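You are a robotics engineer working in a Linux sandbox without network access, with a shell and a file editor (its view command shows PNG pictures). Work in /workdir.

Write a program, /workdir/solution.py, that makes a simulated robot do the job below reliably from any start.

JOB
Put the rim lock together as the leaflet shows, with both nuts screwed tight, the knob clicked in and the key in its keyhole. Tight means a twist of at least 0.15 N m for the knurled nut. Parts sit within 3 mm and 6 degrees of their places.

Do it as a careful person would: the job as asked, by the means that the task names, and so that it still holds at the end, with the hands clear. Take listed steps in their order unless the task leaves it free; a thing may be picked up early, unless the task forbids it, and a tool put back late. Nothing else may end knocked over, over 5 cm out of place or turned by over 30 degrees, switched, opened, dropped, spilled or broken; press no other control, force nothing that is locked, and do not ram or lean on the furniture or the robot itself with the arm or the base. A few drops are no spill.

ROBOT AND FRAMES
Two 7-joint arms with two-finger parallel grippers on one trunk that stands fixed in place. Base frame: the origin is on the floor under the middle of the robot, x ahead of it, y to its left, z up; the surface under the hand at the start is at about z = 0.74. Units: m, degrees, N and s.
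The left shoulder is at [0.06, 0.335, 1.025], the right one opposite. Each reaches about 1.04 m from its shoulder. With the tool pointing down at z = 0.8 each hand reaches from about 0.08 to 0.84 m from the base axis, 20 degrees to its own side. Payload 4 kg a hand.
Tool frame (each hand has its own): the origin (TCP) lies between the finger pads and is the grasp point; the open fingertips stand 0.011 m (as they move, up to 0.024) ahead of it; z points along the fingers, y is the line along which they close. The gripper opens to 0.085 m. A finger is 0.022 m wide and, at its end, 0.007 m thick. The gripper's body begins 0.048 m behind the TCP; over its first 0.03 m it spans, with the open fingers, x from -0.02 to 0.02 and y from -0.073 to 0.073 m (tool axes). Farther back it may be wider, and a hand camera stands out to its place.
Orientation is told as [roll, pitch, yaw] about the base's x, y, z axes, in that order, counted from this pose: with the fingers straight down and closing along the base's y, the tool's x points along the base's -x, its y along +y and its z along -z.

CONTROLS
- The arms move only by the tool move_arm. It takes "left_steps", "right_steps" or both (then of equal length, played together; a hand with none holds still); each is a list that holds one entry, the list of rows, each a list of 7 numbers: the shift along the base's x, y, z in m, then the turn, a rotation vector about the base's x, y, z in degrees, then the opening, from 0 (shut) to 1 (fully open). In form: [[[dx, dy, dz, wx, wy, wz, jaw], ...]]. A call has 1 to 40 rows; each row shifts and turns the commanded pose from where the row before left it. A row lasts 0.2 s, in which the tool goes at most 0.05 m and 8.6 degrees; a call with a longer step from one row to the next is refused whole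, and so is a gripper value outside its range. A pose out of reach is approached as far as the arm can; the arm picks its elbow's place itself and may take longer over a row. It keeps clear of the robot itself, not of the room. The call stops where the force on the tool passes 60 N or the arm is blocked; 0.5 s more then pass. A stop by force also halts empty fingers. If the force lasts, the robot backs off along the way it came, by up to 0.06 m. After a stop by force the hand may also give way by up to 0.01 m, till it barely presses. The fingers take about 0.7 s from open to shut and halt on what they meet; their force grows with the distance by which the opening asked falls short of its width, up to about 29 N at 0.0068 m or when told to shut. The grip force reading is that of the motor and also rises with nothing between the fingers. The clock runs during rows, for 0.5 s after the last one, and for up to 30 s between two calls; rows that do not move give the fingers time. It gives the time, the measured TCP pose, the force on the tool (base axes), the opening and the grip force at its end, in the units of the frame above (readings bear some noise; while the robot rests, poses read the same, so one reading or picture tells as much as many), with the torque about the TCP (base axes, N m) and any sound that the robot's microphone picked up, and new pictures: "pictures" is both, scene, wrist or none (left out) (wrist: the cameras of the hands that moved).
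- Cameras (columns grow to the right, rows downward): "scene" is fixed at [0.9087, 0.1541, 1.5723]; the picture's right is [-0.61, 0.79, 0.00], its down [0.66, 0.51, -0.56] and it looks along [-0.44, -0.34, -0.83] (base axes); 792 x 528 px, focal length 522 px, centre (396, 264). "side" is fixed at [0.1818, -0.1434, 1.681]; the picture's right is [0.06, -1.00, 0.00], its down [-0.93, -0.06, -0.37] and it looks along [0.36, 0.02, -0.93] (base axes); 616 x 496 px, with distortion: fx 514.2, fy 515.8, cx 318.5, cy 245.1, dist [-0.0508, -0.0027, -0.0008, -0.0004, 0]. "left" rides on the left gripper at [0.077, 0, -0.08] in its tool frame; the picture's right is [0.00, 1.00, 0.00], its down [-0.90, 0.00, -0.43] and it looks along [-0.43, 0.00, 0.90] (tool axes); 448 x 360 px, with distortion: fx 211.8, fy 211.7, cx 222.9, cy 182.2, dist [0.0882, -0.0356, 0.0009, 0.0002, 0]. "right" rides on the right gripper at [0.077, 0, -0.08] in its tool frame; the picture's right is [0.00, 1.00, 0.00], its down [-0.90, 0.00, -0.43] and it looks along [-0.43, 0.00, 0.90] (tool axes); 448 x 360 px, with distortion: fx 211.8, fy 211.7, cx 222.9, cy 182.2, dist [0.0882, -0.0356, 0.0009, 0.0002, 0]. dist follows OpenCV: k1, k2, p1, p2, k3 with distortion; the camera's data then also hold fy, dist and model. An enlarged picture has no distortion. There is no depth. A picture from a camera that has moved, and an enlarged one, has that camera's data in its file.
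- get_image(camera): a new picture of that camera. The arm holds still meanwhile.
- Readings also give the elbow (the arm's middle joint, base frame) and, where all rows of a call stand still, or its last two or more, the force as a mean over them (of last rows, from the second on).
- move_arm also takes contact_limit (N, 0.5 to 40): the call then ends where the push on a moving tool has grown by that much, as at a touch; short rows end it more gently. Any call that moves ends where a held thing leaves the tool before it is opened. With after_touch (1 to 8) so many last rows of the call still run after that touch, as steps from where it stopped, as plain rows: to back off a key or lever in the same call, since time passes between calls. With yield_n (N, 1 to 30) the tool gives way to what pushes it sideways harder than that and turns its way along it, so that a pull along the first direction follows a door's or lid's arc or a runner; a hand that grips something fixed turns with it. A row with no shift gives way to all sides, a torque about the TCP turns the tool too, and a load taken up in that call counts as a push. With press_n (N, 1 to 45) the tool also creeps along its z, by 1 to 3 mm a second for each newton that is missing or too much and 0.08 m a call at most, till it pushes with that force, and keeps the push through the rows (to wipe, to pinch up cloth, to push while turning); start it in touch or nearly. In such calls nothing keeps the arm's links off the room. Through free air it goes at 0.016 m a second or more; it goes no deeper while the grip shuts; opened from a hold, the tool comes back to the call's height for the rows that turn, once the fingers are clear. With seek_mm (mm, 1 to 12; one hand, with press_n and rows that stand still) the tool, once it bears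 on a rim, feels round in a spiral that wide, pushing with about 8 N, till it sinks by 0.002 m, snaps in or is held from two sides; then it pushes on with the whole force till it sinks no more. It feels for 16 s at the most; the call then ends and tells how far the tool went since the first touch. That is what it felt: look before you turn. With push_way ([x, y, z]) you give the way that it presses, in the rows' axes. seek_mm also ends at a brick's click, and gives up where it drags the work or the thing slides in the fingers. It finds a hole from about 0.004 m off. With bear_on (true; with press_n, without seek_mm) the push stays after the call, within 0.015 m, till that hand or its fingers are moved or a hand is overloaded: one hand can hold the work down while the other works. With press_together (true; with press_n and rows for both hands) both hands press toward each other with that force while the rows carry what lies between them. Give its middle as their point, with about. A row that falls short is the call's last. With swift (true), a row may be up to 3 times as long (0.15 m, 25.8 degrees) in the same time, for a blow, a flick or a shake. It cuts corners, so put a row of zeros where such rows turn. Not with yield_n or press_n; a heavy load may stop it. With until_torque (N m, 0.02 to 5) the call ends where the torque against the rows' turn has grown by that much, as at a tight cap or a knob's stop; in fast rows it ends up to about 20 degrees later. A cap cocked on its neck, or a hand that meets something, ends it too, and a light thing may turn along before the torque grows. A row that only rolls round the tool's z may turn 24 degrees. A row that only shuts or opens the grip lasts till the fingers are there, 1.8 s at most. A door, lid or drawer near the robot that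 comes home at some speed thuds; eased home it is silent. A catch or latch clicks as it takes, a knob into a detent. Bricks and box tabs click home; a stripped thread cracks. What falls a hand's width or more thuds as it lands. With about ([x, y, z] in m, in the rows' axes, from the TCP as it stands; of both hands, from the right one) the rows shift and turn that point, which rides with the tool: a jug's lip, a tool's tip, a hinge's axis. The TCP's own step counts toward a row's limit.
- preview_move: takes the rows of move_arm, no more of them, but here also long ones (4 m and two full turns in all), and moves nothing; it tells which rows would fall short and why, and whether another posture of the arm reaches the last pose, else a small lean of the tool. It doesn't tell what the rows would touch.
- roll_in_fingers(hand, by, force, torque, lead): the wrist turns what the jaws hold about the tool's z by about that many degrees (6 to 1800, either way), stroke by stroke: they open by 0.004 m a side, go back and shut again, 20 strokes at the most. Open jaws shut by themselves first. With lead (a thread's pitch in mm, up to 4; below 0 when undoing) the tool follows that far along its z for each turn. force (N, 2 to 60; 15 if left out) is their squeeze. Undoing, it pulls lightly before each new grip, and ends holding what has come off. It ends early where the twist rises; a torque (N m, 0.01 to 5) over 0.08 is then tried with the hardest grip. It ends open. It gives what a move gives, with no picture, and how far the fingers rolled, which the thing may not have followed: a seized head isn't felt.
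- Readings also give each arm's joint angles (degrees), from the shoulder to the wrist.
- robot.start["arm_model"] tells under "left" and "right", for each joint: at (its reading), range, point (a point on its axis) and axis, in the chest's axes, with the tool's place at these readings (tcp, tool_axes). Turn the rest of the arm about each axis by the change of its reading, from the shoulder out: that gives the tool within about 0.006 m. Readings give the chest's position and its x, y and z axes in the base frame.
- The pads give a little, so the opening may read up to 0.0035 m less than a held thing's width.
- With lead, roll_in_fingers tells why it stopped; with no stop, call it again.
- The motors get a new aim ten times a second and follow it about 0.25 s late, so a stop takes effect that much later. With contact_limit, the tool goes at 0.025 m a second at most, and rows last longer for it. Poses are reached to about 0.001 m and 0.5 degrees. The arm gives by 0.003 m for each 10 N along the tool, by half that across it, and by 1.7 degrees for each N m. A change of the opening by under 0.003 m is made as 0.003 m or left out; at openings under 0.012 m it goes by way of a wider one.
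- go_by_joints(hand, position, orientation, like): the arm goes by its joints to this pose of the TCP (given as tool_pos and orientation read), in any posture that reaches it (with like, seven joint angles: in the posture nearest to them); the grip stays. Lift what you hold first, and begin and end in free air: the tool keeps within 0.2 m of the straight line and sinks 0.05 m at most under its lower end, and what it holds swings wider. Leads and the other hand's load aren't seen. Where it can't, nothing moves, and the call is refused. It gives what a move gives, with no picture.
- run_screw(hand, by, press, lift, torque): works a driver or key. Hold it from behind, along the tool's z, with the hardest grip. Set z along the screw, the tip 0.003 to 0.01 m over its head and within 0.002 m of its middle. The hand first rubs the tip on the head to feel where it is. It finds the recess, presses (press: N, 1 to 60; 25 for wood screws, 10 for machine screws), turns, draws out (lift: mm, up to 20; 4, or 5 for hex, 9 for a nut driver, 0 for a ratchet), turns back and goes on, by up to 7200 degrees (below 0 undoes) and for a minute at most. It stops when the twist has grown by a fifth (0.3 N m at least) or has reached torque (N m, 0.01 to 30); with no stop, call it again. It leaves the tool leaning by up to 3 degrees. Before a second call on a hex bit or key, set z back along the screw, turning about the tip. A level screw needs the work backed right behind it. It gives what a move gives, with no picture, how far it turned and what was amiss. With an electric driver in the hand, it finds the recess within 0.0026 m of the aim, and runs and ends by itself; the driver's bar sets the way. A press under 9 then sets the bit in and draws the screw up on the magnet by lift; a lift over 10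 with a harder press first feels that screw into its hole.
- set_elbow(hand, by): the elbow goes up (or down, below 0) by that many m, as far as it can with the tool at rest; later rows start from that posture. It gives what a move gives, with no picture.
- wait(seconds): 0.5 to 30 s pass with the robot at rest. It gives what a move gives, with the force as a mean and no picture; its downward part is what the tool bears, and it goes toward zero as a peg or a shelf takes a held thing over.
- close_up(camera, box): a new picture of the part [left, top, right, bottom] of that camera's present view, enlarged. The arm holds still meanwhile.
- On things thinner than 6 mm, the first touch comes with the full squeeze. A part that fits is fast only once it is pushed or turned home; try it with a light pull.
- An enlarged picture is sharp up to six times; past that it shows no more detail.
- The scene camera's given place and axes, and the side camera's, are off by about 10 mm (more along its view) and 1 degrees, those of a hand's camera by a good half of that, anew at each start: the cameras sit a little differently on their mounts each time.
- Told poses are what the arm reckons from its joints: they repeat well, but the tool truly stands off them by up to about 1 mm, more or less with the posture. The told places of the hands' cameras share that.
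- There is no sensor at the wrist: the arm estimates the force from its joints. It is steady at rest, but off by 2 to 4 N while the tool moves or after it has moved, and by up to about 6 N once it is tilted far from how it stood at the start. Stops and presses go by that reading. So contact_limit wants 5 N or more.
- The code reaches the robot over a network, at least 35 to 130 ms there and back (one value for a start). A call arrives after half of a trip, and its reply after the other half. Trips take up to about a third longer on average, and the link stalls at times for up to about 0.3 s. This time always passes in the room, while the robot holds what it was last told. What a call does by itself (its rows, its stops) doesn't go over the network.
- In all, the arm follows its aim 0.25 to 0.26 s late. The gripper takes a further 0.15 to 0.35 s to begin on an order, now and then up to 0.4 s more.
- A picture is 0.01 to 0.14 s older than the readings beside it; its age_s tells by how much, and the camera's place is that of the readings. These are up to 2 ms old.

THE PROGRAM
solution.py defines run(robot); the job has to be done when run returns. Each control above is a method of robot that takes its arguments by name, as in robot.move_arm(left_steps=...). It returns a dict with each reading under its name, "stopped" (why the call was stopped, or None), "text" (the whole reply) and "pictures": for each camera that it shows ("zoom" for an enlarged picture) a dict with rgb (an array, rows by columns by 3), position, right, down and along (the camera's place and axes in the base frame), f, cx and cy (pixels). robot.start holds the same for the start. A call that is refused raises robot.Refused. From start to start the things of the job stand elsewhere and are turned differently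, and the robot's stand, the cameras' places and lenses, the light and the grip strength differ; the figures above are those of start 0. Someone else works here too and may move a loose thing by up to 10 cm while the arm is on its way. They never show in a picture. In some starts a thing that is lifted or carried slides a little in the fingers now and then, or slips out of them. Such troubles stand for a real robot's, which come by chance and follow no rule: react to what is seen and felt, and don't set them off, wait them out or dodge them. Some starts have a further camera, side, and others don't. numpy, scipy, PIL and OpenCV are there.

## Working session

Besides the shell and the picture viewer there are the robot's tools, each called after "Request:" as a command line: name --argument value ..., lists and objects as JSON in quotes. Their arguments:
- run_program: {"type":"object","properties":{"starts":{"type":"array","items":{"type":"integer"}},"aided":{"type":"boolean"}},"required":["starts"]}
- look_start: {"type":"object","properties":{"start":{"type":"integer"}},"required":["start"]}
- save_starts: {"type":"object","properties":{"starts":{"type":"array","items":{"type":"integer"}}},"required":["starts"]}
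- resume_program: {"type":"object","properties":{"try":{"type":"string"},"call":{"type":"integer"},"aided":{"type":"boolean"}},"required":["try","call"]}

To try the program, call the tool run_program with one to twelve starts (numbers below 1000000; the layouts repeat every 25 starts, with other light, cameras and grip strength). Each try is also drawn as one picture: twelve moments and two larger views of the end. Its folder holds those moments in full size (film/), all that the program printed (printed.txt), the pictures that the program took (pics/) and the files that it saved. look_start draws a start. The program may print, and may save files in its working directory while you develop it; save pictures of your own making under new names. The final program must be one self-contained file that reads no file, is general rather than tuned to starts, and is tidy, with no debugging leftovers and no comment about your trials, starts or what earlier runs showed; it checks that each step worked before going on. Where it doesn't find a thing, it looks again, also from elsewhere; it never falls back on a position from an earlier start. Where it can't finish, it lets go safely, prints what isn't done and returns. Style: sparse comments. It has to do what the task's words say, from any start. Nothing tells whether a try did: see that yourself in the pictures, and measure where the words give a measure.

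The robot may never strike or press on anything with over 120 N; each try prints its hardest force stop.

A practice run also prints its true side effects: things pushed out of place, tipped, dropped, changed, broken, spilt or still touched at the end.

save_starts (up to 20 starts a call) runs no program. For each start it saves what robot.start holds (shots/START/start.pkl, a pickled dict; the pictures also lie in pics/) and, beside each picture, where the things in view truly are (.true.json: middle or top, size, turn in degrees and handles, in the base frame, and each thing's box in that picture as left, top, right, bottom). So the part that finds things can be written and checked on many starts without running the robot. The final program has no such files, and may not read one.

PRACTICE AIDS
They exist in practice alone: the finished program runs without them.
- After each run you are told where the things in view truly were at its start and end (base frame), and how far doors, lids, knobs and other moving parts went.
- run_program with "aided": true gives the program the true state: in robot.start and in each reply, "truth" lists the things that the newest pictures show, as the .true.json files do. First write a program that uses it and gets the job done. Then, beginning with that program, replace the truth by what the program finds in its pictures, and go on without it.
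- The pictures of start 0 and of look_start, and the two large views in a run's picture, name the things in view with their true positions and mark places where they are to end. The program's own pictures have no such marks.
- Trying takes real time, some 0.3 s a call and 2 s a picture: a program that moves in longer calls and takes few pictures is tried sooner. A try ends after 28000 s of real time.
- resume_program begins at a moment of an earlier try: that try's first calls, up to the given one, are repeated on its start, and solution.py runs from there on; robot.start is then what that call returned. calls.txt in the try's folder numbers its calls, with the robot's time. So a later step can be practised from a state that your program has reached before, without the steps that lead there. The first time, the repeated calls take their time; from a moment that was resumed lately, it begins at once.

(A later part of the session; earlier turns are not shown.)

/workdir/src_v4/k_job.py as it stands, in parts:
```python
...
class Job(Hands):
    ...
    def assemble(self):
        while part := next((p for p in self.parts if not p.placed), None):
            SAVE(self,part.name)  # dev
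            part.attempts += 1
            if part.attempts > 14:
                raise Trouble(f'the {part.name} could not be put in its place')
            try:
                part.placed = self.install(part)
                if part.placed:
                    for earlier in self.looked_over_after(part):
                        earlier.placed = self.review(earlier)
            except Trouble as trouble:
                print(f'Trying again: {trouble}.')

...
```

Request:
run_program --starts '[0,1,3,4,5,8,9,11]' --aided true

```text
start 0: the program ran to its end; ended at 1277 s after 694 calls; force stops 0; side effects: none; picture: runs/021_start0/film.png
truly, at the start (base frame, m): latch bolt middle [0.448, -0.353, 0.747], turned 67.0 degrees; latch spring middle [0.717, -0.184, 0.745], turned 94.0 degrees; follower middle [0.512, -0.215, 0.75], turned -131.0 degrees; dead bolt middle [0.42, -0.192, 0.747], turned -15.0 degrees; brass lever middle [0.569, 0.051, 0.759], turned -90.0 degrees; blued lever middle [0.607, 0.051, 0.759], turned -90.0 degrees; lock cover middle [0.429, 0.002, 0.747], turned -94.0 degrees; door key middle [0.633, -0.333, 0.784], turned -90.0 degrees; knurled nut middle [0.492, -0.121, 0.746], turned -84.0 degrees; knurled nut middle [0.731, -0.323, 0.746], turned 116.0 degrees; door knob middle [0.745, 0.007, 0.755], turned -20.0 degrees; door board middle [0.562, 0.22, 0.781], turned -90.0 degrees; door board middle [0.602, 0.22, 0.781], turned -90.0 degrees; oak peg middle [0.47, 0.183, 0.767], turned -90.0 degrees; oak peg middle [0.47, 0.221, 0.767], turned -90.0 degrees; door board middle [0.642, 0.22, 0.781], turned -90.0 degrees
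truly, at the end (base frame, m): latch bolt middle [0.632, -0.164, 0.762], turned -90.0 degrees; latch spring middle [0.634, -0.085, 0.76], turned 90.0 degrees; follower middle [0.614, -0.116, 0.762], turned -88.0 degrees; dead bolt middle [0.584, -0.173, 0.762], turned -90.0 degrees; brass lever middle [0.584, -0.154, 0.762], turned -90.0 degrees; blued lever middle [0.584, -0.154, 0.766], turned -90.0 degrees; lock cover middle [0.607, -0.14, 0.783], turned -90.0 degrees; door key middle [0.606, -0.155, 0.788], turned -90.0 degrees; knurled nut middle [0.609, -0.198, 0.784], turned -133.0 degrees; knurled nut middle [0.573, -0.082, 0.784], turned 115.0 degrees; door knob middle [0.609, -0.116, 0.796], turned -88.0 degrees; door stile middle [0.427, 0.54, 0.76], turned -90.0 degrees; door stile middle [0.487, 0.54, 0.76], turned -90.0 degrees; oak peg middle [0.47, 0.259, 0.767], turned -90.0 degrees
The lock is assembled.

start 1: the program ran to its end; ended at 1472 s after 807 calls; force stops 0; side effects: none; picture: runs/021_start1/film.png
truly, at the start (base frame, m): latch bolt middle [0.534, -0.148, 0.747], turned 55.0 degrees; latch spring middle [0.789, 0.268, 0.745], turned -91.0 degrees; follower middle [0.53, 0.164, 0.75], turned 10.0 degrees; dead bolt middle [0.468, 0.259, 0.747], turned 84.0 degrees; brass lever middle [0.62, 0.2, 0.759], turned -90.0 degrees; blued lever middle [0.658, 0.2, 0.759], turned -90.0 degrees; lock cover middle [0.509, 0.029, 0.747], turned -115.0 degrees; door key middle [0.683, -0.184, 0.784], turned -90.0 degrees; knurled nut middle [0.773, 0.062, 0.746], turned 105.0 degrees; knurled nut middle [0.799, -0.018, 0.746], turned -24.0 degrees; door knob middle [0.642, -0.089, 0.755], turned 129.0 degrees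; oak peg middle [0.52, 0.333, 0.767], turned -90.0 degrees; oak peg middle [0.52, 0.371, 0.767], turned -90.0 degrees; oak peg middle [0.52, 0.409, 0.767], turned -90.0 degrees; door board middle [0.612, 0.37, 0.781], turned -90.0 degrees; door board middle [0.652, 0.37, 0.781], turned -90.0 degrees
truly, at the end (base frame, m): latch bolt middle [0.682, -0.014, 0.762], turned -90.0 degrees; latch spring middle [0.683, 0.066, 0.76], turned -90.0 degrees; follower middle [0.664, 0.034, 0.762], turned -90.0 degrees; dead bolt middle [0.633, -0.023, 0.762], turned -90.0 degrees; brass lever middle [0.634, -0.003, 0.762], turned -90.0 degrees; blued lever middle [0.634, -0.003, 0.766], turned -90.0 degrees; lock cover middle [0.657, 0.01, 0.783], turned -90.0 degrees; door key middle [0.656, -0.006, 0.788], turned -89.0 degrees; knurled nut middle [0.659, -0.048, 0.784], turned 64.0 degrees; knurled nut middle [0.623, 0.068, 0.784], turned -10.0 degrees; door knob middle [0.659, 0.034, 0.796], turned 0.0 degrees; door stile middle [0.477, 0.69, 0.76], turned -90.0 degrees; oak peg middle [0.52, 0.409, 0.767], turned -90.0 degrees; oak peg middle [0.52, 0.371, 0.767], turned -90.0 degrees; door stile middle [0.537, 0.69, 0.76], turned -90.0 degrees; oak peg middle [0.52, 0.333, 0.767], turned -90.0 degrees
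The lock is assembled.

start 3: the program crashed; ended at 4486 s after 2746 calls; force stops 0; side effects: lock key is still touched; picture: runs/021_start3/film.png
truly, at the start (base frame, m): latch bolt middle [0.521, 0.022, 0.747], turned 84.0 degrees; latch spring middle [0.729, 0.237, 0.745], turned 0.0 degrees; follower middle [0.742, 0.038, 0.75], turned 133.0 degrees; dead bolt middle [0.514, -0.215, 0.747], turned 170.0 degrees; brass lever middle [0.57, 0.2, 0.759], turned -90.0 degrees; blued lever middle [0.608, 0.2, 0.759], turned -90.0 degrees; lock cover middle [0.438, 0.205, 0.747], turned 42.0 degrees; door key middle [0.633, -0.184, 0.784], turned -90.0 degrees; knurled nut middle [0.429, -0.095, 0.746], turned -41.0 degrees; knurled nut middle [0.66, -0.107, 0.754], turned 17.0 degrees; door knob middle [0.738, 0.172, 0.755], turned 54.0 degrees; oak peg middle [0.47, 0.333, 0.767], turned -90.0 degrees; oak peg middle [0.47, 0.371, 0.767], turned -90.0 degrees; door board middle [0.562, 0.37, 0.781], turned -90.0 degrees; oak peg middle [0.47, 0.409, 0.767], turned -90.0 degrees; door board middle [0.602, 0.37, 0.781], turned -90.0 degrees
truly, at the end (base frame, m): latch bolt middle [0.632, -0.014, 0.762], turned -90.0 degrees; latch spring middle [0.633, 0.066, 0.76], turned -90.0 degrees; follower middle [0.614, 0.034, 0.762], turned -90.0 degrees; dead bolt middle [0.583, -0.023, 0.762], turned -90.0 degrees; brass lever middle [0.584, -0.004, 0.762], turned -90.0 degrees; blued lever middle [0.583, -0.004, 0.766], turned -90.0 degrees; lock cover middle [0.606, 0.01, 0.783], turned -90.0 degrees; door key middle [0.601, -0.012, 0.841], turned 89.0 degrees; knurled nut middle [0.573, 0.068, 0.784], turned -53.0 degrees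; knurled nut middle [0.609, -0.048, 0.784], turned -7.0 degrees; door knob middle [0.609, 0.034, 0.796], turned -90.0 degrees; lock leaflet middle [0.904, 0.029, 0.873], turned -98.0 degrees; setting plate middle [0.544, -0.65, 0.761], turned -90.0 degrees; oak peg middle [0.47, 0.333, 0.767], turned -90.0 degrees; door board middle [0.602, 0.37, 0.781], turned -90.0 degrees; drum clamp plate middle [0.544, -0.702, 0.762], turned -90.0 degrees
Traceback (most recent call last):
  File "solution.py", line 2051, in run
    job.assemble()
    ~~~~~~~~~~~~^^
  File "solution.py", line 2024, in assemble
    part.placed = self.install(part)
                  ~~~~~~~~~~~~^^^^^^
  File "solution.py", line 2007, in install
    self.transfer(part, plans, final=True)
    ~~~~~~~~~~~~~^^^^^^^^^^^^^^^^^^^^^^^^^
  File "solution.py", line 1949, in transfer
    self.insert(part, plan)
    ~~~~~~~~~~~^^^^^^^^^^^^
  File "solution.py", line 1811, in insert
    case = self.measure(part, plan, self.case, part is self.key)
  File "solution.py", line 1753, in measure
    LOG(' held',round(score,2),'doubt'*doubt,(apply(found,model.centre)-apply(arm.held,model.centre))*1e3,untwist(found@inv(arm.held))[3:]*57.3)  # dev
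                               ~~~~~~~^~~~~~
TypeError: can't multiply sequence by non-int of type 'numpy.bool'

start 4: the program ran to its end; ended at 1196 s after 638 calls; force stops 0; side effects: none; picture: runs/021_start4/film.png
truly, at the start (base frame, m): latch bolt middle [0.415, -0.294, 0.747], turned 161.0 degrees; latch spring middle [0.602, 0.167, 0.745], turned -47.0 degrees; follower middle [0.606, 0.046, 0.759], turned 104.0 degrees; dead bolt middle [0.672, -0.282, 0.747], turned 69.0 degrees; brass lever middle [0.519, 0.101, 0.759], turned -90.0 degrees; blued lever middle [0.557, 0.101, 0.759], turned -90.0 degrees; lock cover middle [0.404, 0.0, 0.747], turned 170.0 degrees; door key middle [0.583, -0.283, 0.784], turned -90.0 degrees; knurled nut middle [0.441, -0.143, 0.746], turned -109.0 degrees; knurled nut middle [0.446, -0.219, 0.746], turned 69.0 degrees; door knob middle [0.689, -0.073, 0.755], turned 43.0 degrees; oak peg middle [0.42, 0.233, 0.767], turned -90.0 degrees; door board middle [0.512, 0.27, 0.781], turned -90.0 degrees; oak peg middle [0.42, 0.271, 0.767], turned -90.0 degrees; door board middle [0.552, 0.27, 0.781], turned -90.0 degrees; oak peg middle [0.42, 0.309, 0.767], turned -90.0 degrees
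truly, at the end (base frame, m): latch bolt middle [0.582, -0.114, 0.762], turned -90.0 degrees; latch spring middle [0.583, -0.035, 0.76], turned -90.0 degrees; follower middle [0.564, -0.066, 0.762], turned -90.0 degrees; dead bolt middle [0.533, -0.122, 0.762], turned -90.0 degrees; brass lever middle [0.533, -0.104, 0.762], turned -90.0 degrees; blued lever middle [0.533, -0.103, 0.766], turned -90.0 degrees; lock cover middle [0.558, -0.09, 0.783], turned -90.0 degrees; door key middle [0.557, -0.106, 0.788], turned -86.0 degrees; knurled nut middle [0.523, -0.032, 0.784], turned -138.0 degrees; knurled nut middle [0.559, -0.148, 0.784], turned 33.0 degrees; door knob middle [0.559, -0.066, 0.796], turned 89.0 degrees; door stile middle [0.377, 0.59, 0.76], turned -90.0 degrees; door stile middle [0.437, 0.59, 0.76], turned -90.0 degrees; oak peg middle [0.42, 0.309, 0.767], turned -90.0 degrees; setting plate middle [0.494, -0.75, 0.761], turned -90.0 degrees; oak peg middle [0.42, 0.271, 0.767], turned -90.0 degrees
The lock is assembled.

start 5: the program ran to its end; ended at 5789 s after 3556 calls; force stops 0; side effects: none; picture: runs/021_start5/film.png
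truly, at the start (base frame, m): latch bolt middle [0.376, -0.252, 0.747], turned 138.0 degrees; latch spring middle [0.521, -0.111, 0.753], turned -129.0 degrees; follower middle [0.641, 0.072, 0.748], turned -88.0 degrees; dead bolt middle [0.378, -0.105, 0.747], turned -81.0 degrees; brass lever middle [0.519, 0.201, 0.759], turned -90.0 degrees; blued lever middle [0.557, 0.201, 0.759], turned -90.0 degrees; lock cover middle [0.404, 0.22, 0.747], turned -141.0 degrees; door key middle [0.583, -0.183, 0.784], turned -90.0 degrees; knurled nut middle [0.456, -0.096, 0.746], turned -50.0 degrees; knurled nut middle [0.612, 0.143, 0.754], turned -49.0 degrees; door knob middle [0.5, 0.031, 0.787], turned -100.0 degrees; oak peg middle [0.42, 0.333, 0.767], turned -90.0 degrees; door board middle [0.512, 0.37, 0.781], turned -90.0 degrees; oak peg middle [0.42, 0.371, 0.767], turned -90.0 degrees; door board middle [0.552, 0.37, 0.781], turned -90.0 degrees; oak peg middle [0.42, 0.409, 0.767], turned -90.0 degrees
truly, at the end (base frame, m): latch bolt middle [0.582, -0.014, 0.762], turned -90.0 degrees; latch spring middle [0.584, 0.066, 0.76], turned 90.0 degrees; follower middle [0.564, 0.035, 0.762], turned -88.0 degrees; dead bolt middle [0.533, -0.023, 0.762], turned -90.0 degrees; brass lever middle [0.534, -0.003, 0.762], turned -90.0 degrees; blued lever middle [0.534, -0.003, 0.766], turned -90.0 degrees; lock cover middle [0.557, 0.01, 0.783], turned -90.0 degrees; door key middle [0.553, -0.018, 0.783], turned -27.0 degrees; knurled nut middle [0.559, -0.048, 0.784], turned -58.0 degrees; knurled nut middle [0.523, 0.068, 0.784], turned -90.0 degrees; door knob middle [0.559, 0.034, 0.796], turned -179.0 degrees; door stile middle [0.377, 0.69, 0.76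], turned -90.0 degrees; oak peg middle [0.42, 0.409, 0.767], turned -90.0 degrees; door stile middle [0.437, 0.69, 0.76], turned -90.0 degrees; oak peg middle [0.42, 0.371, 0.767], turned -90.0 degrees; setting plate middle [0.494, -0.65, 0.761], turned -90.0 degrees
Giving up: the door key could not be put in its place.
Not in place: door key.

start 8: the program crashed; ended at 1375 s after 805 calls; force stops 0; side effects: lock key is still touched; picture: runs/021_start8/film.png
truly, at the start (base frame, m): latch bolt middle [0.568, -0.367, 0.747], turned -179.0 degrees; latch spring middle [0.583, -0.06, 0.745], turned 70.0 degrees; follower middle [0.529, -0.055, 0.75], turned -13.0 degrees; dead bolt middle [0.585, -0.131, 0.747], turned -151.0 degrees; brass lever middle [0.669, 0.051, 0.759], turned -90.0 degrees; blued lever middle [0.707, 0.051, 0.759], turned -90.0 degrees; lock cover middle [0.545, 0.065, 0.747], turned -47.0 degrees; door key middle [0.733, -0.333, 0.784], turned -90.0 degrees; knurled nut middle [0.598, -0.307, 0.746], turned 148.0 degrees; knurled nut middle [0.808, -0.236, 0.746], turned -28.0 degrees; door knob middle [0.844, 0.003, 0.755], turned -29.0 degrees; oak peg middle [0.57, 0.183, 0.767], turned -90.0 degrees; oak peg middle [0.57, 0.221, 0.767], turned -90.0 degrees; oak peg middle [0.57, 0.259, 0.767], turned -90.0 degrees; door board middle [0.662, 0.22, 0.781], turned -90.0 degrees; door board middle [0.702, 0.22, 0.781], turned -90.0 degrees
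truly, at the end (base frame, m): latch bolt middle [0.732, -0.163, 0.762], turned -90.0 degrees; latch spring middle [0.735, -0.084, 0.76], turned -90.0 degrees; follower middle [0.714, -0.116, 0.762], turned -91.0 degrees; dead bolt middle [0.684, -0.173, 0.762], turned -90.0 degrees; brass lever middle [0.684, -0.153, 0.762], turned -90.0 degrees; blued lever middle [0.683, -0.153, 0.766], turned -90.0 degrees; lock cover middle [0.706, -0.14, 0.783], turned -90.0 degrees; door key middle [0.705, -0.155, 0.816], turned 88.0 degrees; knurled nut middle [0.673, -0.082, 0.784], turned 127.0 degrees; knurled nut middle [0.709, -0.198, 0.784], turned -65.0 degrees; door knob middle [0.709, -0.116, 0.796], turned 89.0 degrees; lock leaflet middle [1.013, -0.133, 0.873], turned -91.0 degrees; door stile middle [0.527, 0.54, 0.76], turned -90.0 degrees; oak peg middle [0.57, 0.183, 0.767], turned -90.0 degrees; door board middle [0.702, 0.22, 0.781], turned -90.0 degrees; door board middle [0.742, 0.22, 0.781], turned -90.0 degrees
Traceback (most recent call last):
  File "solution.py", line 2051, in run
    job.assemble()
    ~~~~~~~~~~~~^^
  File "solution.py", line 2024, in assemble
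    part.placed = self.install(part)
                  ~~~~~~~~~~~~^^^^^^
  File "solution.py", line 2007, in install
    self.transfer(part, plans, final=True)
    ~~~~~~~~~~~~~^^^^^^^^^^^^^^^^^^^^^^^^^
  File "solution.py", line 1949, in transfer
    self.insert(part, plan)
    ~~~~~~~~~~~^^^^^^^^^^^^
  File "solution.py", line 1829, in insert
    case = self.measure(part, plan, case, attempt == 1)
  File "solution.py", line 1753, in measure
    LOG(' held',round(score,2),'doubt'*doubt,(apply(found,model.centre)-apply(arm.held,model.centre))*1e3,untwist(found@inv(arm.held))[3:]*57.3)  # dev
                               ~~~~~~~^~~~~~
TypeError: can't multiply sequence by non-int of type 'numpy.bool'

start 9: the program ran to its end; ended at 4558 s after 2803 calls; force stops 0; side effects: none; picture: runs/021_start9/film.png
truly, at the start (base frame, m): latch bolt middle [0.516, -0.273, 0.747], turned 47.0 degrees; latch spring middle [0.559, 0.173, 0.745], turned 129.0 degrees; follower middle [0.627, 0.162, 0.75], turned -116.0 degrees; dead bolt middle [0.48, -0.136, 0.747], turned -112.0 degrees; brass lever middle [0.62, 0.1, 0.759], turned -90.0 degrees; blued lever middle [0.658, 0.1, 0.759], turned -90.0 degrees; lock cover middle [0.504, 0.066, 0.747], turned -165.0 degrees; door key middle [0.683, -0.284, 0.784], turned -90.0 degrees; knurled nut middle [0.724, -0.165, 0.749], turned -150.0 degrees; knurled nut middle [0.773, -0.228, 0.746], turned -109.0 degrees; door knob middle [0.575, -0.094, 0.755], turned 64.0 degrees; oak peg middle [0.52, 0.233, 0.767], turned -90.0 degrees; oak peg middle [0.52, 0.271, 0.767], turned -90.0 degrees; oak peg middle [0.52, 0.309, 0.767], turned -90.0 degrees; door board middle [0.612, 0.27, 0.781],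 turned -90.0 degrees; door board middle [0.652, 0.27, 0.781], turned -90.0 degrees
truly, at the end (base frame, m): latch bolt middle [0.682, -0.114, 0.762], turned -90.0 degrees; latch spring middle [0.684, -0.035, 0.76], turned 90.0 degrees; follower middle [0.664, -0.066, 0.762], turned -91.0 degrees; dead bolt middle [0.633, -0.123, 0.762], turned -90.0 degrees; brass lever middle [0.634, -0.103, 0.762], turned -90.0 degrees; blued lever middle [0.634, -0.103, 0.766], turned -90.0 degrees; lock cover middle [0.658, -0.09, 0.783], turned -90.0 degrees; door key middle [0.655, -0.116, 0.781], turned -39.0 degrees; knurled nut middle [0.659, -0.148, 0.784], turned 140.0 degrees; knurled nut middle [0.623, -0.032, 0.784], turned -124.0 degrees; door knob middle [0.659, -0.066, 0.796], turned 179.0 degrees; door stile middle [0.477, 0.59, 0.76], turned -90.0 degrees; door stile middle [0.537, 0.59, 0.76], turned -90.0 degrees; oak peg middle [0.52, 0.309, 0.767], turned -90.0 degrees
Giving up: the door key could not be put in its place.
Not in place: door key.

start 11: the program crashed; ended at 1317 s after 787 calls; force stops 0; side effects: lock key is still touched; picture: runs/021_start11/film.png
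truly, at the start (base frame, m): latch bolt middle [0.405, -0.315, 0.747], turned -61.0 degrees; latch spring middle [0.607, -0.236, 0.745], turned 175.0 degrees; follower middle [0.317, -0.205, 0.75], turned 140.0 degrees; dead bolt middle [0.417, -0.192, 0.747], turned 154.0 degrees; brass lever middle [0.519, 0.051, 0.759], turned -90.0 degrees; blued lever middle [0.557, 0.051, 0.759], turned -90.0 degrees; lock cover middle [0.388, 0.018, 0.747], turned -93.0 degrees; door key middle [0.583, -0.333, 0.784], turned -90.0 degrees; knurled nut middle [0.398, -0.114, 0.746], turned 87.0 degrees; knurled nut middle [0.655, -0.223, 0.746], turned 73.0 degrees; door knob middle [0.656, -0.077, 0.755], turned -82.0 degrees; door board middle [0.552, 0.22, 0.781], turned -90.0 degrees; door board middle [0.512, 0.22, 0.781], turned -90.0 degrees; door board middle [0.592, 0.22, 0.781], turned -90.0 degrees; door board middle [0.632, 0.22, 0.781], turned -90.0 degrees; oak peg middle [0.42, 0.183, 0.767], turned -90.0 degrees
truly, at the end (base frame, m): latch bolt middle [0.582, -0.163, 0.762], turned -90.0 degrees; latch spring middle [0.585, -0.084, 0.76], turned 90.0 degrees; follower middle [0.564, -0.115, 0.762], turned -88.0 degrees; dead bolt middle [0.533, -0.173, 0.762], turned -90.0 degrees; brass lever middle [0.534, -0.153, 0.762], turned -89.0 degrees; blued lever middle [0.534, -0.153, 0.766], turned -90.0 degrees; lock cover middle [0.557, -0.14, 0.783], turned -89.0 degrees; door key middle [0.556, -0.156, 0.82], turned 90.0 degrees; knurled nut middle [0.523, -0.082, 0.784], turned 57.0 degrees; knurled nut middle [0.559, -0.198, 0.784], turned 39.0 degrees; door knob middle [0.559, -0.116, 0.796], turned -177.0 degrees; lock leaflet middle [0.796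, -0.098, 0.873], turned -90.0 degrees; door stile middle [0.377, 0.54, 0.76], turned -90.0 degrees; door stile middle [0.437, 0.54, 0.76], turned -90.0 degrees; oak peg middle [0.42, 0.183, 0.767], turned -90.0 degrees; door board middle [0.552, 0.22, 0.781], turned -90.0 degrees
Traceback (most recent call last):
  File "solution.py", line 2051, in run
    job.assemble()
    ~~~~~~~~~~~~^^
  File "solution.py", line 2024, in assemble
    part.placed = self.install(part)
                  ~~~~~~~~~~~~^^^^^^
  File "solution.py", line 2007, in install
    self.transfer(part, plans, final=True)
    ~~~~~~~~~~~~~^^^^^^^^^^^^^^^^^^^^^^^^^
  File "solution.py", line 1949, in transfer
    self.insert(part, plan)
    ~~~~~~~~~~~^^^^^^^^^^^^
  File "solution.py", line 1811, in insert
    case = self.measure(part, plan, self.case, part is self.key)
  File "solution.py", line 1753, in measure
    LOG(' held',round(score,2),'doubt'*doubt,(apply(found,model.centre)-apply(arm.held,model.centre))*1e3,untwist(found@inv(arm.held))[3:]*57.3)  # dev
                               ~~~~~~~^~~~~~
TypeError: can't multiply sequence by non-int of type 'numpy.bool'
```

```bash
cd /workdir; for s in 8 11; do echo "=== $s"; awk '/SAVE door key/{f=1} f' runs/021_start$s/log.txt | cut -c1-210 | head -60; done
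```

```text
=== 8
  91 == SAVE door key call 688 clock 1205.7 1221.0
  91  inspect door key 0.65 [193.52  26.1   43.87] moved [ 0.15 -0.04  0.65] up [-0.08 -0.    1.  ] fall -23.7
  91       [v092 inspect door key] ERR [ 0.12 -0.68 -0.27] tilt 5/4 yaw -90/-90
  92       [v093 inspect door key] ERR [ 0.12 -0.68 -0.27] tilt 5/4 yaw -90/-90
  92  misfit door key [177.52  27.1   -3.8 ] 4.8
  92 PLAN door key right 1.0 open 4.3 13.3 tilts 14 9 skew 0 tip [-1.15  0.   52.62] to [16.   -1.   47.67] [ 0. -0.  1.]
  92  hover 0.71 [-0.35 -0.05 -0.06] 0.8
  92       [v094 hover door key] ERR [-0.22 -0.73 -0.33] tilt 5/4 yaw -90/-90
  92  closed 4.4 4.3 [ 0.44 -0.4   1.09  0.22  0.18 -0.07]
  92    slid 0.66 [-0.21 -0.1  -0.02] [-0.   -0.7  -0.38] 0.7
  92    slid 0.64 [-0.33 -0.07  0.17] [ 0.09 -0.73 -0.66] 0.9
  92    slid 0.56 [-1.06 -0.43  5.28] [-0.82 -3.82 -1.83] 6.9
  92  case 0.77 [ 0.25 -0.09  0.39  0.39 -0.02  0.14]
  92       [v095 held door key] ERR tool [-0.53  0.01 -0.94] tilt 1/0 yaw -89/-90
  92  case 0.53 [-0.09 -0.4  -0.36 -0.09  0.04 -0.07]
  92       [v096 side door key] ERR tool [ 1.14 -0.32 -0.29] tilt 1/0 yaw -90/-90
  92  held 0.56 doubt [-0.25 -0.06 -0.16] [-0.2  -0.64 -0.25]
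  93    slid 0.75 [ 0.07 -0.14  0.04] [ 0.18 -0.18 -0.41] 0.3
  93    slid 0.75 [-0.03 -0.12  0.23] [ 0.2  -0.19 -0.51] 0.4
  93    slid 0.75 [ 0.07 -0.13  0.08] [ 0.2  -0.2  -0.51] 0.3
  93  case 0.77 [-0.09 -0.15 -0.13  0.24  0.   -0.03]
  93       [v097 held door key] ERR tool [-0.4  -0.21 -0.64] tilt 0/0 yaw -89/-90
  93  held 0.75  [ 0.07 -0.14  0.04] [ 0.18 -0.18 -0.41]
  93    trim [-0.03  0.19 -0.  ]
  93  down False short 0.16 miss [0.62 0.11] F [-0.1  0.8  3.7]
  93  case 0.66 [ 0.19 -0.48  0.25  0.44 -0.03  0.11]
  93       [v098 seated door key] ERR [ 0.6   0.09 -0.33] tilt 0/0 yaw 90/-90
  93  misfit door key [-0.25  0.66  0.2 ] 179.6
  93  seated 0.63
  93  case 0.7 [ 0.06 -0.35  0.13  0.33  0.01  0.05]
  93  case 0.6 [-0.53 -0.4  -0.53  0.26 -0.09 -0.  ]
  94       [v099 seated door key] ERR [ 0.55  0.22 -0.63] tilt 0/0 yaw 89/-90
  94       [v100 seated door key] ERR [ 0.55  0.22 -0.63] tilt 0/0 yaw 89/-90
  94  misfit door key [-0.38  0.61 -0.1 ] 179.2
  94  seated 0.7
  94 == SAVE door key call 735 clock 1266.3 1285.8
  95        0 0 [0.46 0.09] 0.51
  96        0 1 [0.   0.18] 0.18
  96        0 2 [0.13 0.07] 0.15
  97        22 0 [0.13 0.08] 0.14
  97        22 1 [0.05 0.09] 0.09
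  98        22 2 [0.13 0.14] 0.14
  98  inspect door key 0.54 [16.21 -0.84 47.8 ] moved [-0.45 -0.59  0.23] up [ 0. -0.  1.] fall -25.9
  98       [v101 inspect door key] ERR [ 0.1  -0.37 -0.4 ] tilt 0/0 yaw -91/-90
  98       [v102 inspect door key] ERR [ 0.1  -0.37 -0.4 ] tilt 0/0 yaw -91/-90
  98  misfit door key [0.21 0.16 0.13] 0.6
  98  case 0.72 [ 0.09 -0.28  0.18  0.33  0.01  0.02]
  99  case 0.57 [ 0.38 -0.2  -0.07  0.01 -0.04  0.23]
  99       [v103 seated door key] ERR [ 0.39  0.36 -0.22] tilt 1/0 yaw 89/-90
  99       [v104 seated door key] ERR [ 0.39  0.36 -0.22] tilt 1/0 yaw 89/-90
  99  misfit door key [-0.53  0.45  0.3 ] 179.3
  99  seated 0.63
  99 PLAN door key right 1.5 open 4.3 13.3 tilts 1 0 skew 0 tip [-0.   0.  53.9] to [16.   -1.   47.67] [ 0. -0.  1.]
  99  hover 0.65 [-0.29 -0.27  0.06] 0.7
  99       [v105 hover door key] ERR [ 0.1   0.1  -0.17] tilt 1/0 yaw 90/-90
  99  closed 4.4 4.3 [-0.21 -0.27  0.65  0.07  0.16 -0.02]
  99    slid 0.44 [-0.14 -0.14  0.05] [-0.03 -0.89 -0.25] 0.8
  99    slid 0.39 [ 1.58 -0.3   0.53] [ 0.25  3.9  -0.05] 4.3
  99    slid 0.43 [ 2.47 -0.39  2.97] [-0.02  6.    0.25] 7.5
  99  case 0.69 [ 0.61  0.1   0.52  0.39 -0.01 -0.06]
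=== 11
 114 == SAVE door key call 696 clock 1187.5 1125.4
 114  inspect door key 0.63 [193.37  25.57  43.75] moved [-0.13  0.39  0.53] up [-0.08 -0.    1.  ] fall -23.8
 115       [v090 inspect door key] ERR [-0.02 -0.22 -0.38] tilt 5/4 yaw -90/-90
 115       [v091 inspect door key] ERR [-0.02 -0.22 -0.38] tilt 5/4 yaw -90/-90
 115  misfit door key [177.37  26.57  -3.93] 4.6
 115 PLAN door key right 0.7 open 4.3 13.3 tilts 14 9 skew 0 tip [-1.15  0.   52.62] to [16.   -1.   47.67] [0. 0. 1.]
 115  hover 0.71 [-0.18 -0.23  0.09] 0.1
 115       [v092 hover door key] ERR [-0.2  -0.45 -0.29] tilt 5/4 yaw -90/-90
 115  closed 4.4 4.3 [-0.25  0.21  0.78 -0.06  0.12  0.06]
 115    slid 0.47 [ 0.02 -0.35 -0.09] [0.14 1.27 0.06] 1.0
 115    slid 0.51 [-2.27 -0.42  0.8 ] [ 0.55 -6.2   0.21] 6.5
 115    slid 0.48 [-0.42 -0.06  1.99] [ 0.19 -0.1   3.67] 2.5
 115  case 0.77 [ 0.47 -0.27  0.08 -0.25  0.02  0.34]
 115       [v093 held door key] ERR tool [-2.77 -0.59 -1.67] tilt 6/0 yaw -90/-90
 115  case 0.6 [-0.6  -0.16 -0.02  0.06 -0.05  0.14]
 115       [v094 side door key] ERR tool [ 0.77 -1.01 -1.08] tilt 1/0 yaw -93/-90
 115  held 0.58 doubt [-0.22 -0.67  1.22] [-1.08  0.21  3.23]
 116    slid 0.55 [-0.59 -0.01 -0.23] [-0.08  0.64  0.06] 1.1
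 116    slid 0.55 [-0.16  0.02 -0.85] [-0.09  0.68  0.07] 1.2
 116    slid 0.61 [-1.46 -0.05  1.26] [-0.09  0.77  0.03] 2.4
 116  case 0.76 [-0.25 -0.02 -0.08 -0.16  0.02  0.  ]
 116       [v095 held door key] ERR tool [-0.42 -1.09 -0.63] tilt 1/1 yaw -90/-86
 116  held 0.55  [-0.59 -0.01 -0.23] [-0.08  0.64  0.06]
 116    trim [-0.26 -0.42  0.  ]
 116  down False short 0.89 miss [-0.05 -0.82] F [-0.1  1.7  5.8]
 116  case 0.68 [ 0.1  -0.24  0.08 -0.25  0.01  0.29]
 116       [v096 seated door key] ERR [-0.46  0.12 -0.25] tilt 0/0 yaw 92/-86
 116  misfit door key [-0.03 -0.44  0.3 ] 177.9
 116  seated 0.54
 116  case 0.74 [ 0.53  0.02  0.12 -0.22 -0.01  0.24]
 116  case 0.53 [ 0.31 -0.48 -0.34 -0.03  0.    0.16]
 117       [v097 seated door key] ERR [-0.46  0.2  -0.4 ] tilt 0/0 yaw 94/-86
 117       [v098 seated door key] ERR [-0.46  0.2  -0.4 ] tilt 0/0 yaw 94/-86
 117  misfit door key [-0.11 -0.45  0.15] 176.4
 117  seated 0.59
 117 == SAVE door key call 749 clock 1243.0 1263.6
 118        0 0 [0.51 0.07] 0.61
 119        0 1 [0.16 0.  ] 0.16
 119        0 2 [0.08 0.  ] 0.14
 120        22 0 [0.14 0.43] 0.43
 120        22 1 [0.07 0.1 ] 0.1
 121        22 2 [0.12 0.06] 0.12
 121  inspect door key 0.61 [16.74 -1.16 48.44] moved [ 0.3  -0.85  0.61] up [-0. -0.  1.] fall -25.3
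 121       [v099 inspect door key] ERR [-0.17 -0.65  0.21] tilt 0/0 yaw -86/-86
 121       [v100 inspect door key] ERR [-0.17 -0.65  0.21] tilt 0/0 yaw -86/-86
 121  misfit door key [ 0.74 -0.16  0.76] 3.6
 122  case 0.73 [ 0.59 -0.08 -0.12 -0.25 -0.    0.17]
 122  case 0.61 [-0.72 -0.69 -0.1  -0.02 -0.1   0.42]
 122       [v101 seated door key] ERR [-0.51  0.11 -0.93] tilt 0/0 yaw 94/-86
 122       [v102 seated door key] ERR [-0.51  0.11 -0.93] tilt 0/0 yaw 94/-86
 122  misfit door key [-0.03 -0.49 -0.38] 176.6
 122  seated 0.65
 122 PLAN door key right 1.2 open 4.3 13.3 tilts 0 0 skew 0 tip [-0.   0.  53.9] to [16.   -1.   47.67] [0. 0. 1.]
 122  hover 0.63 [ 0.43 -0.58  0.05] 0.5
 122       [v103 hover door key] ERR [-0.08 -0.47 -0.88] tilt 1/0 yaw 93/-86
 122  closed 4.4 4.3 [-0.24  0.71  0.53 -0.22 -0.07  0.2 ]
 123    slid 0.37 [ 0.52 -0.1   0.16] [-0.22 -0.19 -0.63] 0.8
 123    slid 0.39 [ 1.71 -0.03  0.46] [-0.26  4.17 -0.67] 4.6
 123    slid 0.41 [-0.22 -0.21  1.33] [-0.48 -3.18  6.69] 3.7
 123  case 0.67 [ 0.38  0.38  0.11 -0.15 -0.03  0.32]
```

```bash
cd /workdir; for s in 0 1 3 4 5 8 9 11; do echo "=== $s"; grep -E "SAVE|!!" runs/021_start$s/log.txt | sed -e 's/== SAVE//; s/clock.*//; s/Trying again//' | awk '{$1="";printf "%s;",$0}' | cut -c1-1800; echo; done
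```

```text
=== 0
 latch spring call 119; latch bolt call 152; !! : the latch bolt has turned in the fingers.; latch bolt call 229; follower call 302; dead bolt call 334; brass lever call 371; blued lever call 407; lock cover call 469; knurled nut call 526; knurled nut call 564; door knob call 601; door key call 652; !! The lock is assembled.;

=== 1
 latch spring call 124; latch bolt call 161; !! : the door knob slipped out of the fingers.; latch bolt call 192; latch bolt call 245; follower call 295; dead bolt call 330; brass lever call 371; blued lever call 404; lock cover call 461; knurled nut call 523; knurled nut call 551; knurled nut call 587; knurled nut call 616; door knob call 652; !! : the door knob slipped out of the fingers.; door knob call 677; door key call 743; door key call 792; !! The lock is assembled.;

=== 3
 latch spring call 129; latch bolt call 162; follower call 210; dead bolt call 246; dead bolt call 277; brass lever call 318; blued lever call 353; lock cover call 413; knurled nut call 480; knurled nut call 515; door knob call 550; door key call 612; door key call 662; !! : the door key does not come free.; door key call 691; !! : the door key does not come free.; door key call 711; door key call 731; !! : the door key does not come free.; door key call 760; !! : the door key slipped out of the fingers.; door key call 775; !! : the door key was not found.; door key call 989; !! : the door key was not found.; door key call 1250; !! : the door key was not found.; door key call 1510; !! : the door key was not found.; door key call 1766; !! : the door key was not found.; door key call 2024; door key call 2287; !! : the door key was not found.; door key call 2511;

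=== 4
 latch spring call 118; latch bolt call 153; follower call 210; dead bolt call 249; brass lever call 291; blued lever call 325; lock cover call 387; knurled nut call 446; knurled nut call 481; door knob call 519; door key call 584; !! The lock is assembled.;

=== 5
 latch spring call 120; latch bolt call 153; !! : the latch bolt slipped out of the fingers.; latch bolt call 180; latch bolt call 250; follower call 298; follower call 326; follower call 355; !! : the follower slipped out of the fingers.; follower call 371; dead bolt call 405; dead bolt call 446; brass lever call 484; blued lever call 518; lock cover call 577; knurled nut call 642; knurled nut call 677; door knob call 716; door key call 772; door key call 828; !! : the door key was not found.; door key call 1043; !! : the door key was not found.; door key call 1294; !! : the door key was not found.; door key call 1549; !! : the door key does not come free.; door key call 1817; !! : the door key was not found.; door key call 2039; !! : the door key does not come free.; door key call 2308; door key call 2321; door key call 2345; !! : the door key was not found.; door key call 2564; !! : the door key was not found.; door key call 2824; !! : the door key was not found.; door key call 3080; !! : the door key was not found.; door key call 3341; !! : the door key was not found.; door key call 3555; !! Giving up: the door key could not be put in its place.; !! Not in place: door key.;

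=== 8
 latch spring call 121; latch bolt call 155; !! : the latch bolt has turned in the fingers.; latch bolt call 229; follower call 281; !! : the follower slipped out of the fingers.; follower call 298; dead bolt call 331; brass lever call 371; blued lever call 414; lock cover call 478; knurled nut call 540; knurled nut call 577; knurled nut call 604; door knob call 640; door key call 688; door key call 735;

=== 9
 latch spring call 124; latch bolt call 159; follower call 214; dead bolt call 252; brass lever call 291; blued lever call 325; lock cover call 387; knurled nut call 461; knurled nut call 496; knurled nut call 522; door knob call 558; door key call 622; door key call 676; !! : the door key was not found.; door key call 902; !! : the door key was not found.; door key call 1168; !! : the door key does not come free.; door key call 1442; !! : the door key does not come free.; door key call 1465; door key call 1486; !! : the door key does not come free.; door key call 1507; !! : the door key does not come free.; door key call 1527; door key call 1541; !! : the door key was not found.; door key call 1754; !! : the door key was not found.; door key call 2018; !! : the door key was not found.; door key call 2281; !! : the door key was not found.; door key call 2545; !! : the door key was not found.; door key call 2802; !! Giving up: the door key could not be put in its place.; !! Not in place: door key.;

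=== 11
 latch spring call 117; latch bolt call 151; !! : the latch bolt was not gripped.; latch bolt call 176; latch spring call 252; follower call 266; dead bolt call 305; brass lever call 348; blued lever call 382; lock cover call 447; !! : the lock cover slipped out of the fingers.; lock cover call 474; knurled nut call 563; knurled nut call 600; door knob call 642; door key call 696; door key call 749;
```

```bash
cd /workdir; for s in 5 9 3; do echo "=== $s"; awk '/SAVE door key/{f=1} f' runs/021_start$s/log.txt | grep -vE "slid|  case |^ *[0-9]+ +[0-9]+ [0-9] \[" | cut -c1-170 | head -42; done
```

```text
=== 5
 135 == SAVE door key call 772 clock 1358.5 718.4
 136  inspect door key 0.79 [193.69  26.37  43.78] moved [0.87 0.23 0.78] up [-0.08 -0.    1.  ] fall -23.7
 136       [v103 inspect door key] ERR [ 0.17  0.12 -0.27] tilt 4/4 yaw -90/-90
 136       [v104 inspect door key] ERR [ 0.17  0.12 -0.27] tilt 4/4 yaw -90/-90
 136  misfit door key [177.69  27.37  -3.9 ] 4.5
 136 PLAN door key right 1.0 open 4.3 13.3 tilts 13 9 skew 0 tip [-1.15  0.   52.62] to [16.   -1.   47.67] [ 0. -0.  1.]
 136  hover 0.76 [-0.37  0.32  0.04] 0.4
 136       [v105 hover door key] ERR [-0.2   0.44 -0.23] tilt 5/4 yaw -91/-90
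 136  closed 4.3 4.3 [-0.32 -0.08  0.4   0.2   0.07  0.2 ]
 136       [v106 held door key] ERR tool [0.02 0.17 0.16] tilt 1/0 yaw -89/-90
 137       [v107 side door key] ERR tool [ 0.59 -0.72 -0.52] tilt 1/0 yaw -89/-90
 137  held 0.68 doubt [-0.07  0.03 -0.98] [-0.7  -0.33 -0.79]
 138       [v108 held door key] ERR tool [ 1.26 -0.88 -0.36] tilt 2/1 yaw -89/-91
 138       [v109 side door key] ERR tool [0.19 0.13 0.98] tilt 2/1 yaw -87/-91
 138  held 0.61 doubt [-1.7   1.02  0.98] [ 2.39  1.47 -2.64]
 138    trim [-0.43 -0.06 -0.  ]
 138  down False short -0.65 miss [-0.21 -0.48] F [-1.7 -3.8 -1.3]
 139       [v110 seated door key] ERR [ 0.65 14.22  3.67] tilt 0/39 yaw 92/-93
 139  misfit door key [-1.42 -0.03  0.06] 178.2
 139  seated 0.46
 140       [v111 seated door key] ERR [ 0.77 11.48  2.62] tilt 0/39 yaw 89/-93
 140       [v112 seated door key] ERR [ 0.77 11.48  2.62] tilt 0/39 yaw 89/-93
 140  misfit door key [ 1.32  0.09 -0.98] 179.0
 140  seated 0.2
 140 == SAVE door key call 828 clock 1426.6 1445.3
 149  inspect door key 0.33 [30.91 -3.31 71.95] moved [ -2.39 -13.6   25.26] up [-0.38 -0.    0.92] fall -0.1
 149       [v113 inspect door key] ERR [-1.62 -2.12 27.89] tilt 23/39 yaw -93/-93
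 149       [v114 inspect door key] ERR [-1.62 -2.12 27.89] tilt 23/39 yaw -93/-93
 174        ransack 87 [0.13 0.16 0.14 0.32 0.09 0.09 0.11 0.2  0.15 0.12 0.22 0.1  0.18 0.18 0.12 0.15 0.21 0.12 0.15 0.13 0.09 0.12 0.16 0.1 ]
 175  inspect door key 0.31 [60.13 -4.33 44.13] moved [ -1.   -29.22 -27.83] up [ 0.65 -0.01  0.76] fall -18.2
 175       [v115 inspect door key] ERR [ -2.61 -31.34   0.06] tilt 40/39 yaw -93/-93
 175       [v116 inspect door key] ERR [ -2.61 -31.34   0.06] tilt 40/39 yaw -93/-93
 182  found door key 0.34 [156.05 -57.7   42.89] up [-0.26  0.17  0.95]
 186  inspect door key 0.17 [155.11 -57.3   42.47] moved [ 0.4   0.94 -0.42] up [-0.2   0.23  0.95] fall 0.0
 186       [v119 inspect door key] ERR [ -55.53 -126.36   -1.58] tilt 18/39 yaw 93/-93
 186       [v120 inspect door key] ERR [ -55.53 -126.36   -1.58] tilt 18/39 yaw 93/-93
 204        ransack 87 [0.15 0.15 0.13 0.16 0.14 0.14 0.15 0.13 0.15 0.16 0.14 0.14 0.16 0.12 0.14 0.13 0.15 0.11 0.16 0.12 0.12 0.13 0.14 0.12]
 205  inspect door key 0.15 [146.33 -59.82   3.87] moved [ -2.53   8.78 -38.6 ] up [-0.1   0.99 -0.03] fall -8.0
 205       [v121 inspect door key] ERR [ -58.06 -117.58  -40.18] tilt 92/39 yaw 180/-93
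 205       [v122 inspect door key] ERR [ -58.06 -117.58  -40.18] tilt 92/39 yaw 180/-93
 220  found door key 0.37 [216.54   7.56  25.78] up [-0.95 -0.02 -0.32]
 223  inspect door key 0.33 [218.88  23.03  12.21] moved [ 15.48  -2.34 -13.57] up [-0.98 -0.22 -0.  ] fall -0.1
=== 9
  93 == SAVE door key call 622 clock 1123.2 1152.6
  94  inspect door key 0.69 [193.91  26.08  43.88] moved [-0.22  0.1   0.67] up [-0.09  0.    1.  ] fall -23.7
  94       [v083 inspect door key] ERR [ 0.01  0.29 -0.26] tilt 5/4 yaw -90/-90
  94       [v084 inspect door key] ERR [ 0.01  0.29 -0.26] tilt 5/4 yaw -90/-90
  94  misfit door key [177.91  27.08  -3.8 ] 5.1
  94 PLAN door key right 0.7 open 4.3 13.3 tilts 14 9 skew 0 tip [-1.15  0.   52.62] to [16.   -1.   47.67] [-0.  0.  1.]
  94  hover 0.75 [0.25 0.1  0.03] 0.7
  94       [v085 hover door key] ERR [ 0.27  0.39 -0.23] tilt 5/4 yaw -90/-90
  94  closed 4.3 4.3 [-0.12 -0.12  0.93  0.19 -0.02  0.19]
  94       [v086 held door key] ERR tool [-0.2  -0.05 -0.18] tilt 1/0 yaw -90/-90
  95       [v087 side door key] ERR tool [ 0.12 -1.2  -0.76] tilt 1/0 yaw -90/-90
  95  held 0.73 doubt [ 0.27  0.37 -1.25] [-0.05 -1.11  0.26]
  95       [v088 held door key] ERR tool [ 0.56 -0.06 -1.62] tilt 1/1 yaw -90/-90
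  95  held 0.67  [ 0.06 -0.22  0.05] [ 0.34 -0.03  0.19]
  95    trim [-0.25  0.25  0.  ]
  95  down False short 0.53 miss [-0.06  0.45] F [-1.3 -0.2  1.7]
  96       [v089 seated door key] ERR [-1.85 12.88  3.52] tilt 2/39 yaw 92/-87
  96  misfit door key [-0.68  0.2  -0.03] 178.0
  96  seated 0.41
  97       [v090 seated door key] ERR [-1.85 10.98  2.95] tilt 1/39 yaw 89/-87
  97       [v091 seated door key] ERR [-1.85 10.98  2.95] tilt 1/39 yaw 89/-87
  97  misfit door key [ 1.23  0.2  -0.61] 179.4
  97  seated 0.12
  97 == SAVE door key call 676 clock 1197.2 1217.8
 102  inspect door key 0.39 [49.14  0.86 59.5 ] moved [  1.66 -31.92  12.43] up [-0.92 -0.06  0.38] fall -0.2
 102       [v092 inspect door key] ERR [ -0.2  -20.94  15.38] tilt 68/39 yaw -98/-87
 102       [v093 inspect door key] ERR [ -0.2  -20.94  15.38] tilt 68/39 yaw -98/-87
 122        ransack 87 [0.21 0.11 0.08 0.19 0.12 0.11 0.13 0.17 0.11 0.12 0.12 0.29 0.1  0.1  0.22 0.14 0.19 0.13 0.25 0.1  0.11 0.12 0.12 0.08]
 123  inspect door key 0.29 [49.07  1.   59.17] moved [ 0.14  0.07 -0.33] up [-0.93 -0.07  0.37] fall -0.3
 123       [v094 inspect door key] ERR [ -0.06 -20.87  15.05] tilt 68/39 yaw -101/-87
 123       [v095 inspect door key] ERR [ -0.06 -20.87  15.05] tilt 68/39 yaw -101/-87
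 129  found door key 0.32 [164.09 -58.67  35.37] up [-0.22  0.16  0.96]
 133  inspect door key 0.29 [132.13 -33.52  42.86] moved [25.14 31.96  7.5 ] up [-0.26  0.02  0.97] fall -0.1
 133       [v098 inspect door key] ERR [ -34.59 -103.92   -1.27] tilt 15/39 yaw 105/-87
 133       [v099 inspect door key] ERR [ -34.59 -103.92   -1.27] tilt 15/39 yaw 105/-87
 151        ransack 87 [0.15 0.15 0.09 0.12 0.14 0.14 0.12 0.15 0.08 0.11 0.11 0.15 0.09 0.13 0.13 0.13 0.07 0.11 0.12 0.17 0.12 0.14 0.14 0.17]
 151  inspect door key 0.19 [132.08 -33.56  42.92] moved [-0.04  0.04  0.06] up [-0.27  0.02  0.96] fall -0.0
 151       [v100 inspect door key] ERR [ -34.63 -103.88   -1.21] tilt 15/39 yaw 105/-87
 151       [v101 inspect door key] ERR [ -34.63 -103.88   -1.21] tilt 15/39 yaw 105/-87
 173  found door key 0.43 [33.89  5.19 72.18] up [-0.31 -0.11  0.94]
 181  inspect door key 0.26 [33.59  6.13 72.42] moved [0.94 0.3  0.24] up [-0.29 -0.14  0.95] fall -0.2
 181       [v108 inspect door key] ERR [ 5.07 -5.39 28.3 ] tilt 19/39 yaw -87/-87
=== 3
  81 == SAVE door key call 612 clock 1126.2 1158.3
  82  inspect door key 0.71 [193.46  25.76  44.18] moved [0.19 0.04 0.97] up [-0.09  0.    1.  ] fall -23.4
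  82       [v080 inspect door key] ERR [ 0.04  0.32 -0.21] tilt 5/4 yaw -90/-90
  82       [v081 inspect door key] ERR [ 0.04  0.32 -0.21] tilt 5/4 yaw -90/-90
  82  misfit door key [177.46  26.76  -3.49] 5.2
  83 PLAN door key right 0.7 open 4.3 13.3 tilts 14 9 skew 0 tip [-1.15  0.   52.62] to [16.   -1.   47.67] [ 0. -0.  1.]
  83  hover 0.75 [0.4  0.43 0.04] 0.8
  83       [v082 hover door key] ERR [ 0.43  0.75 -0.17] tilt 5/4 yaw -91/-90
  83  closed 4.5 4.3 [ 0.64  0.08  0.25  0.31 -0.16  0.14]
  83       [v083 held door key] ERR tool [ 0.36  0.94 -0.61] tilt 2/1 yaw -90/-90
  84       [v084 side door key] ERR tool [-0.62 -1.38  0.66] tilt 0/1 yaw -88/-90
  84  held 0.72 doubt [-1.56  0.62 -0.46] [ 0.52  0.19 -1.54]
  84       [v085 held door key] ERR tool [-1.3   0.76 -0.42] tilt 1/1 yaw -90/-91
  84  held 0.69  [-0.13 -0.16 -0.04] [-0.02 -0.54  0.32]
  84    trim [ 0.04 -0.53  0.  ]
  84  down False short -0.05 miss [-0.08 -0.96] F [ 1.1 -1.4  0.8]
  84       [v086 seated door key] ERR [ 1.18 13.7   2.99] tilt 0/39 yaw 88/-92
  84  misfit door key [-1.94  0.01 -0.22] 178.0
  84  seated 0.35
  85       [v087 seated door key] ERR [ 1.68 13.45  2.  ] tilt 2/39 yaw 88/-92
  85       [v088 seated door key] ERR [ 1.68 13.45  2.  ] tilt 2/39 yaw 88/-92
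  85  misfit door key [-1.68  0.51 -1.21] 177.9
  85  seated 0.14
  85 == SAVE door key call 662 clock 1203.8 1224.7
  90  inspect door key 0.34 [41.15 -2.28 69.53] moved [ -1.76 -26.83  23.08] up [-0.55 -0.04  0.83] fall -0.0
  90       [v089 inspect door key] ERR [ -0.08 -13.38  25.08] tilt 33/39 yaw -96/-92
  90       [v090 inspect door key] ERR [ -0.08 -13.38  25.08] tilt 33/39 yaw -96/-92
 110        ransack 87 [0.26 0.15 0.09 0.17 0.13 0.23 0.13 0.44 0.1  0.16 0.15 0.18 0.07 0.09 0.1  0.16 0.09 0.22 0.11 0.11 0.18 0.34 0.12 0.1 ]
 111  inspect door key 0.43 [28.42 -2.26 44.17] moved [  0.    12.72 -25.37] up [-0.64 -0.01  0.77] fall -24.5
 111       [v091 inspect door key] ERR [-0.08 -0.66 -0.29] tilt 40/39 yaw -92/-92
 111       [v092 inspect door key] ERR [-0.08 -0.66 -0.29] tilt 40/39 yaw -92/-92
 111  misfit door key [12.42 -1.26 -3.51] 39.6
 111 PLAN door key right 2.8 open 4.3 13.3 tilts 31 9 skew 0 tip [ 7.22  0.   60.12] to [16.   -1.   47.67] [ 0. -0.  1.]
 111  hover 0.66 [-0.52  0.89  0.12] 0.7
 111       [v093 hover door key] ERR [-0.6   0.24 -0.17] tilt 39/39 yaw -93/-92
 111  closed 4.5 4.3 [ 0.25 -0.13  0.29  0.1  -0.13  0.07]
 111    stopped: stopped in row 5 (right hand): the force on the tool changed by as much as was asked; the commanded  F [ 3.3  2.8 -2.1]
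 111    stopped: stopped in row 7 (right hand): the force on the tool changed by as much as was asked; the commanded  F [2.1 4.8 0.8]
 111 !! Trying again: the door key does not come free.
 111 == SAVE door key call 691 clock 1285.1 1303.8
 117  inspect door key 0.48 [28.44 -2.36 44.27] moved [ 0.14 -0.9  -0.02] up [-0.64 -0.    0.77] fall -24.4
 117       [v094 inspect door key] ERR [-0.17 -0.68 -0.19] tilt 39/39 yaw -93/-93
```

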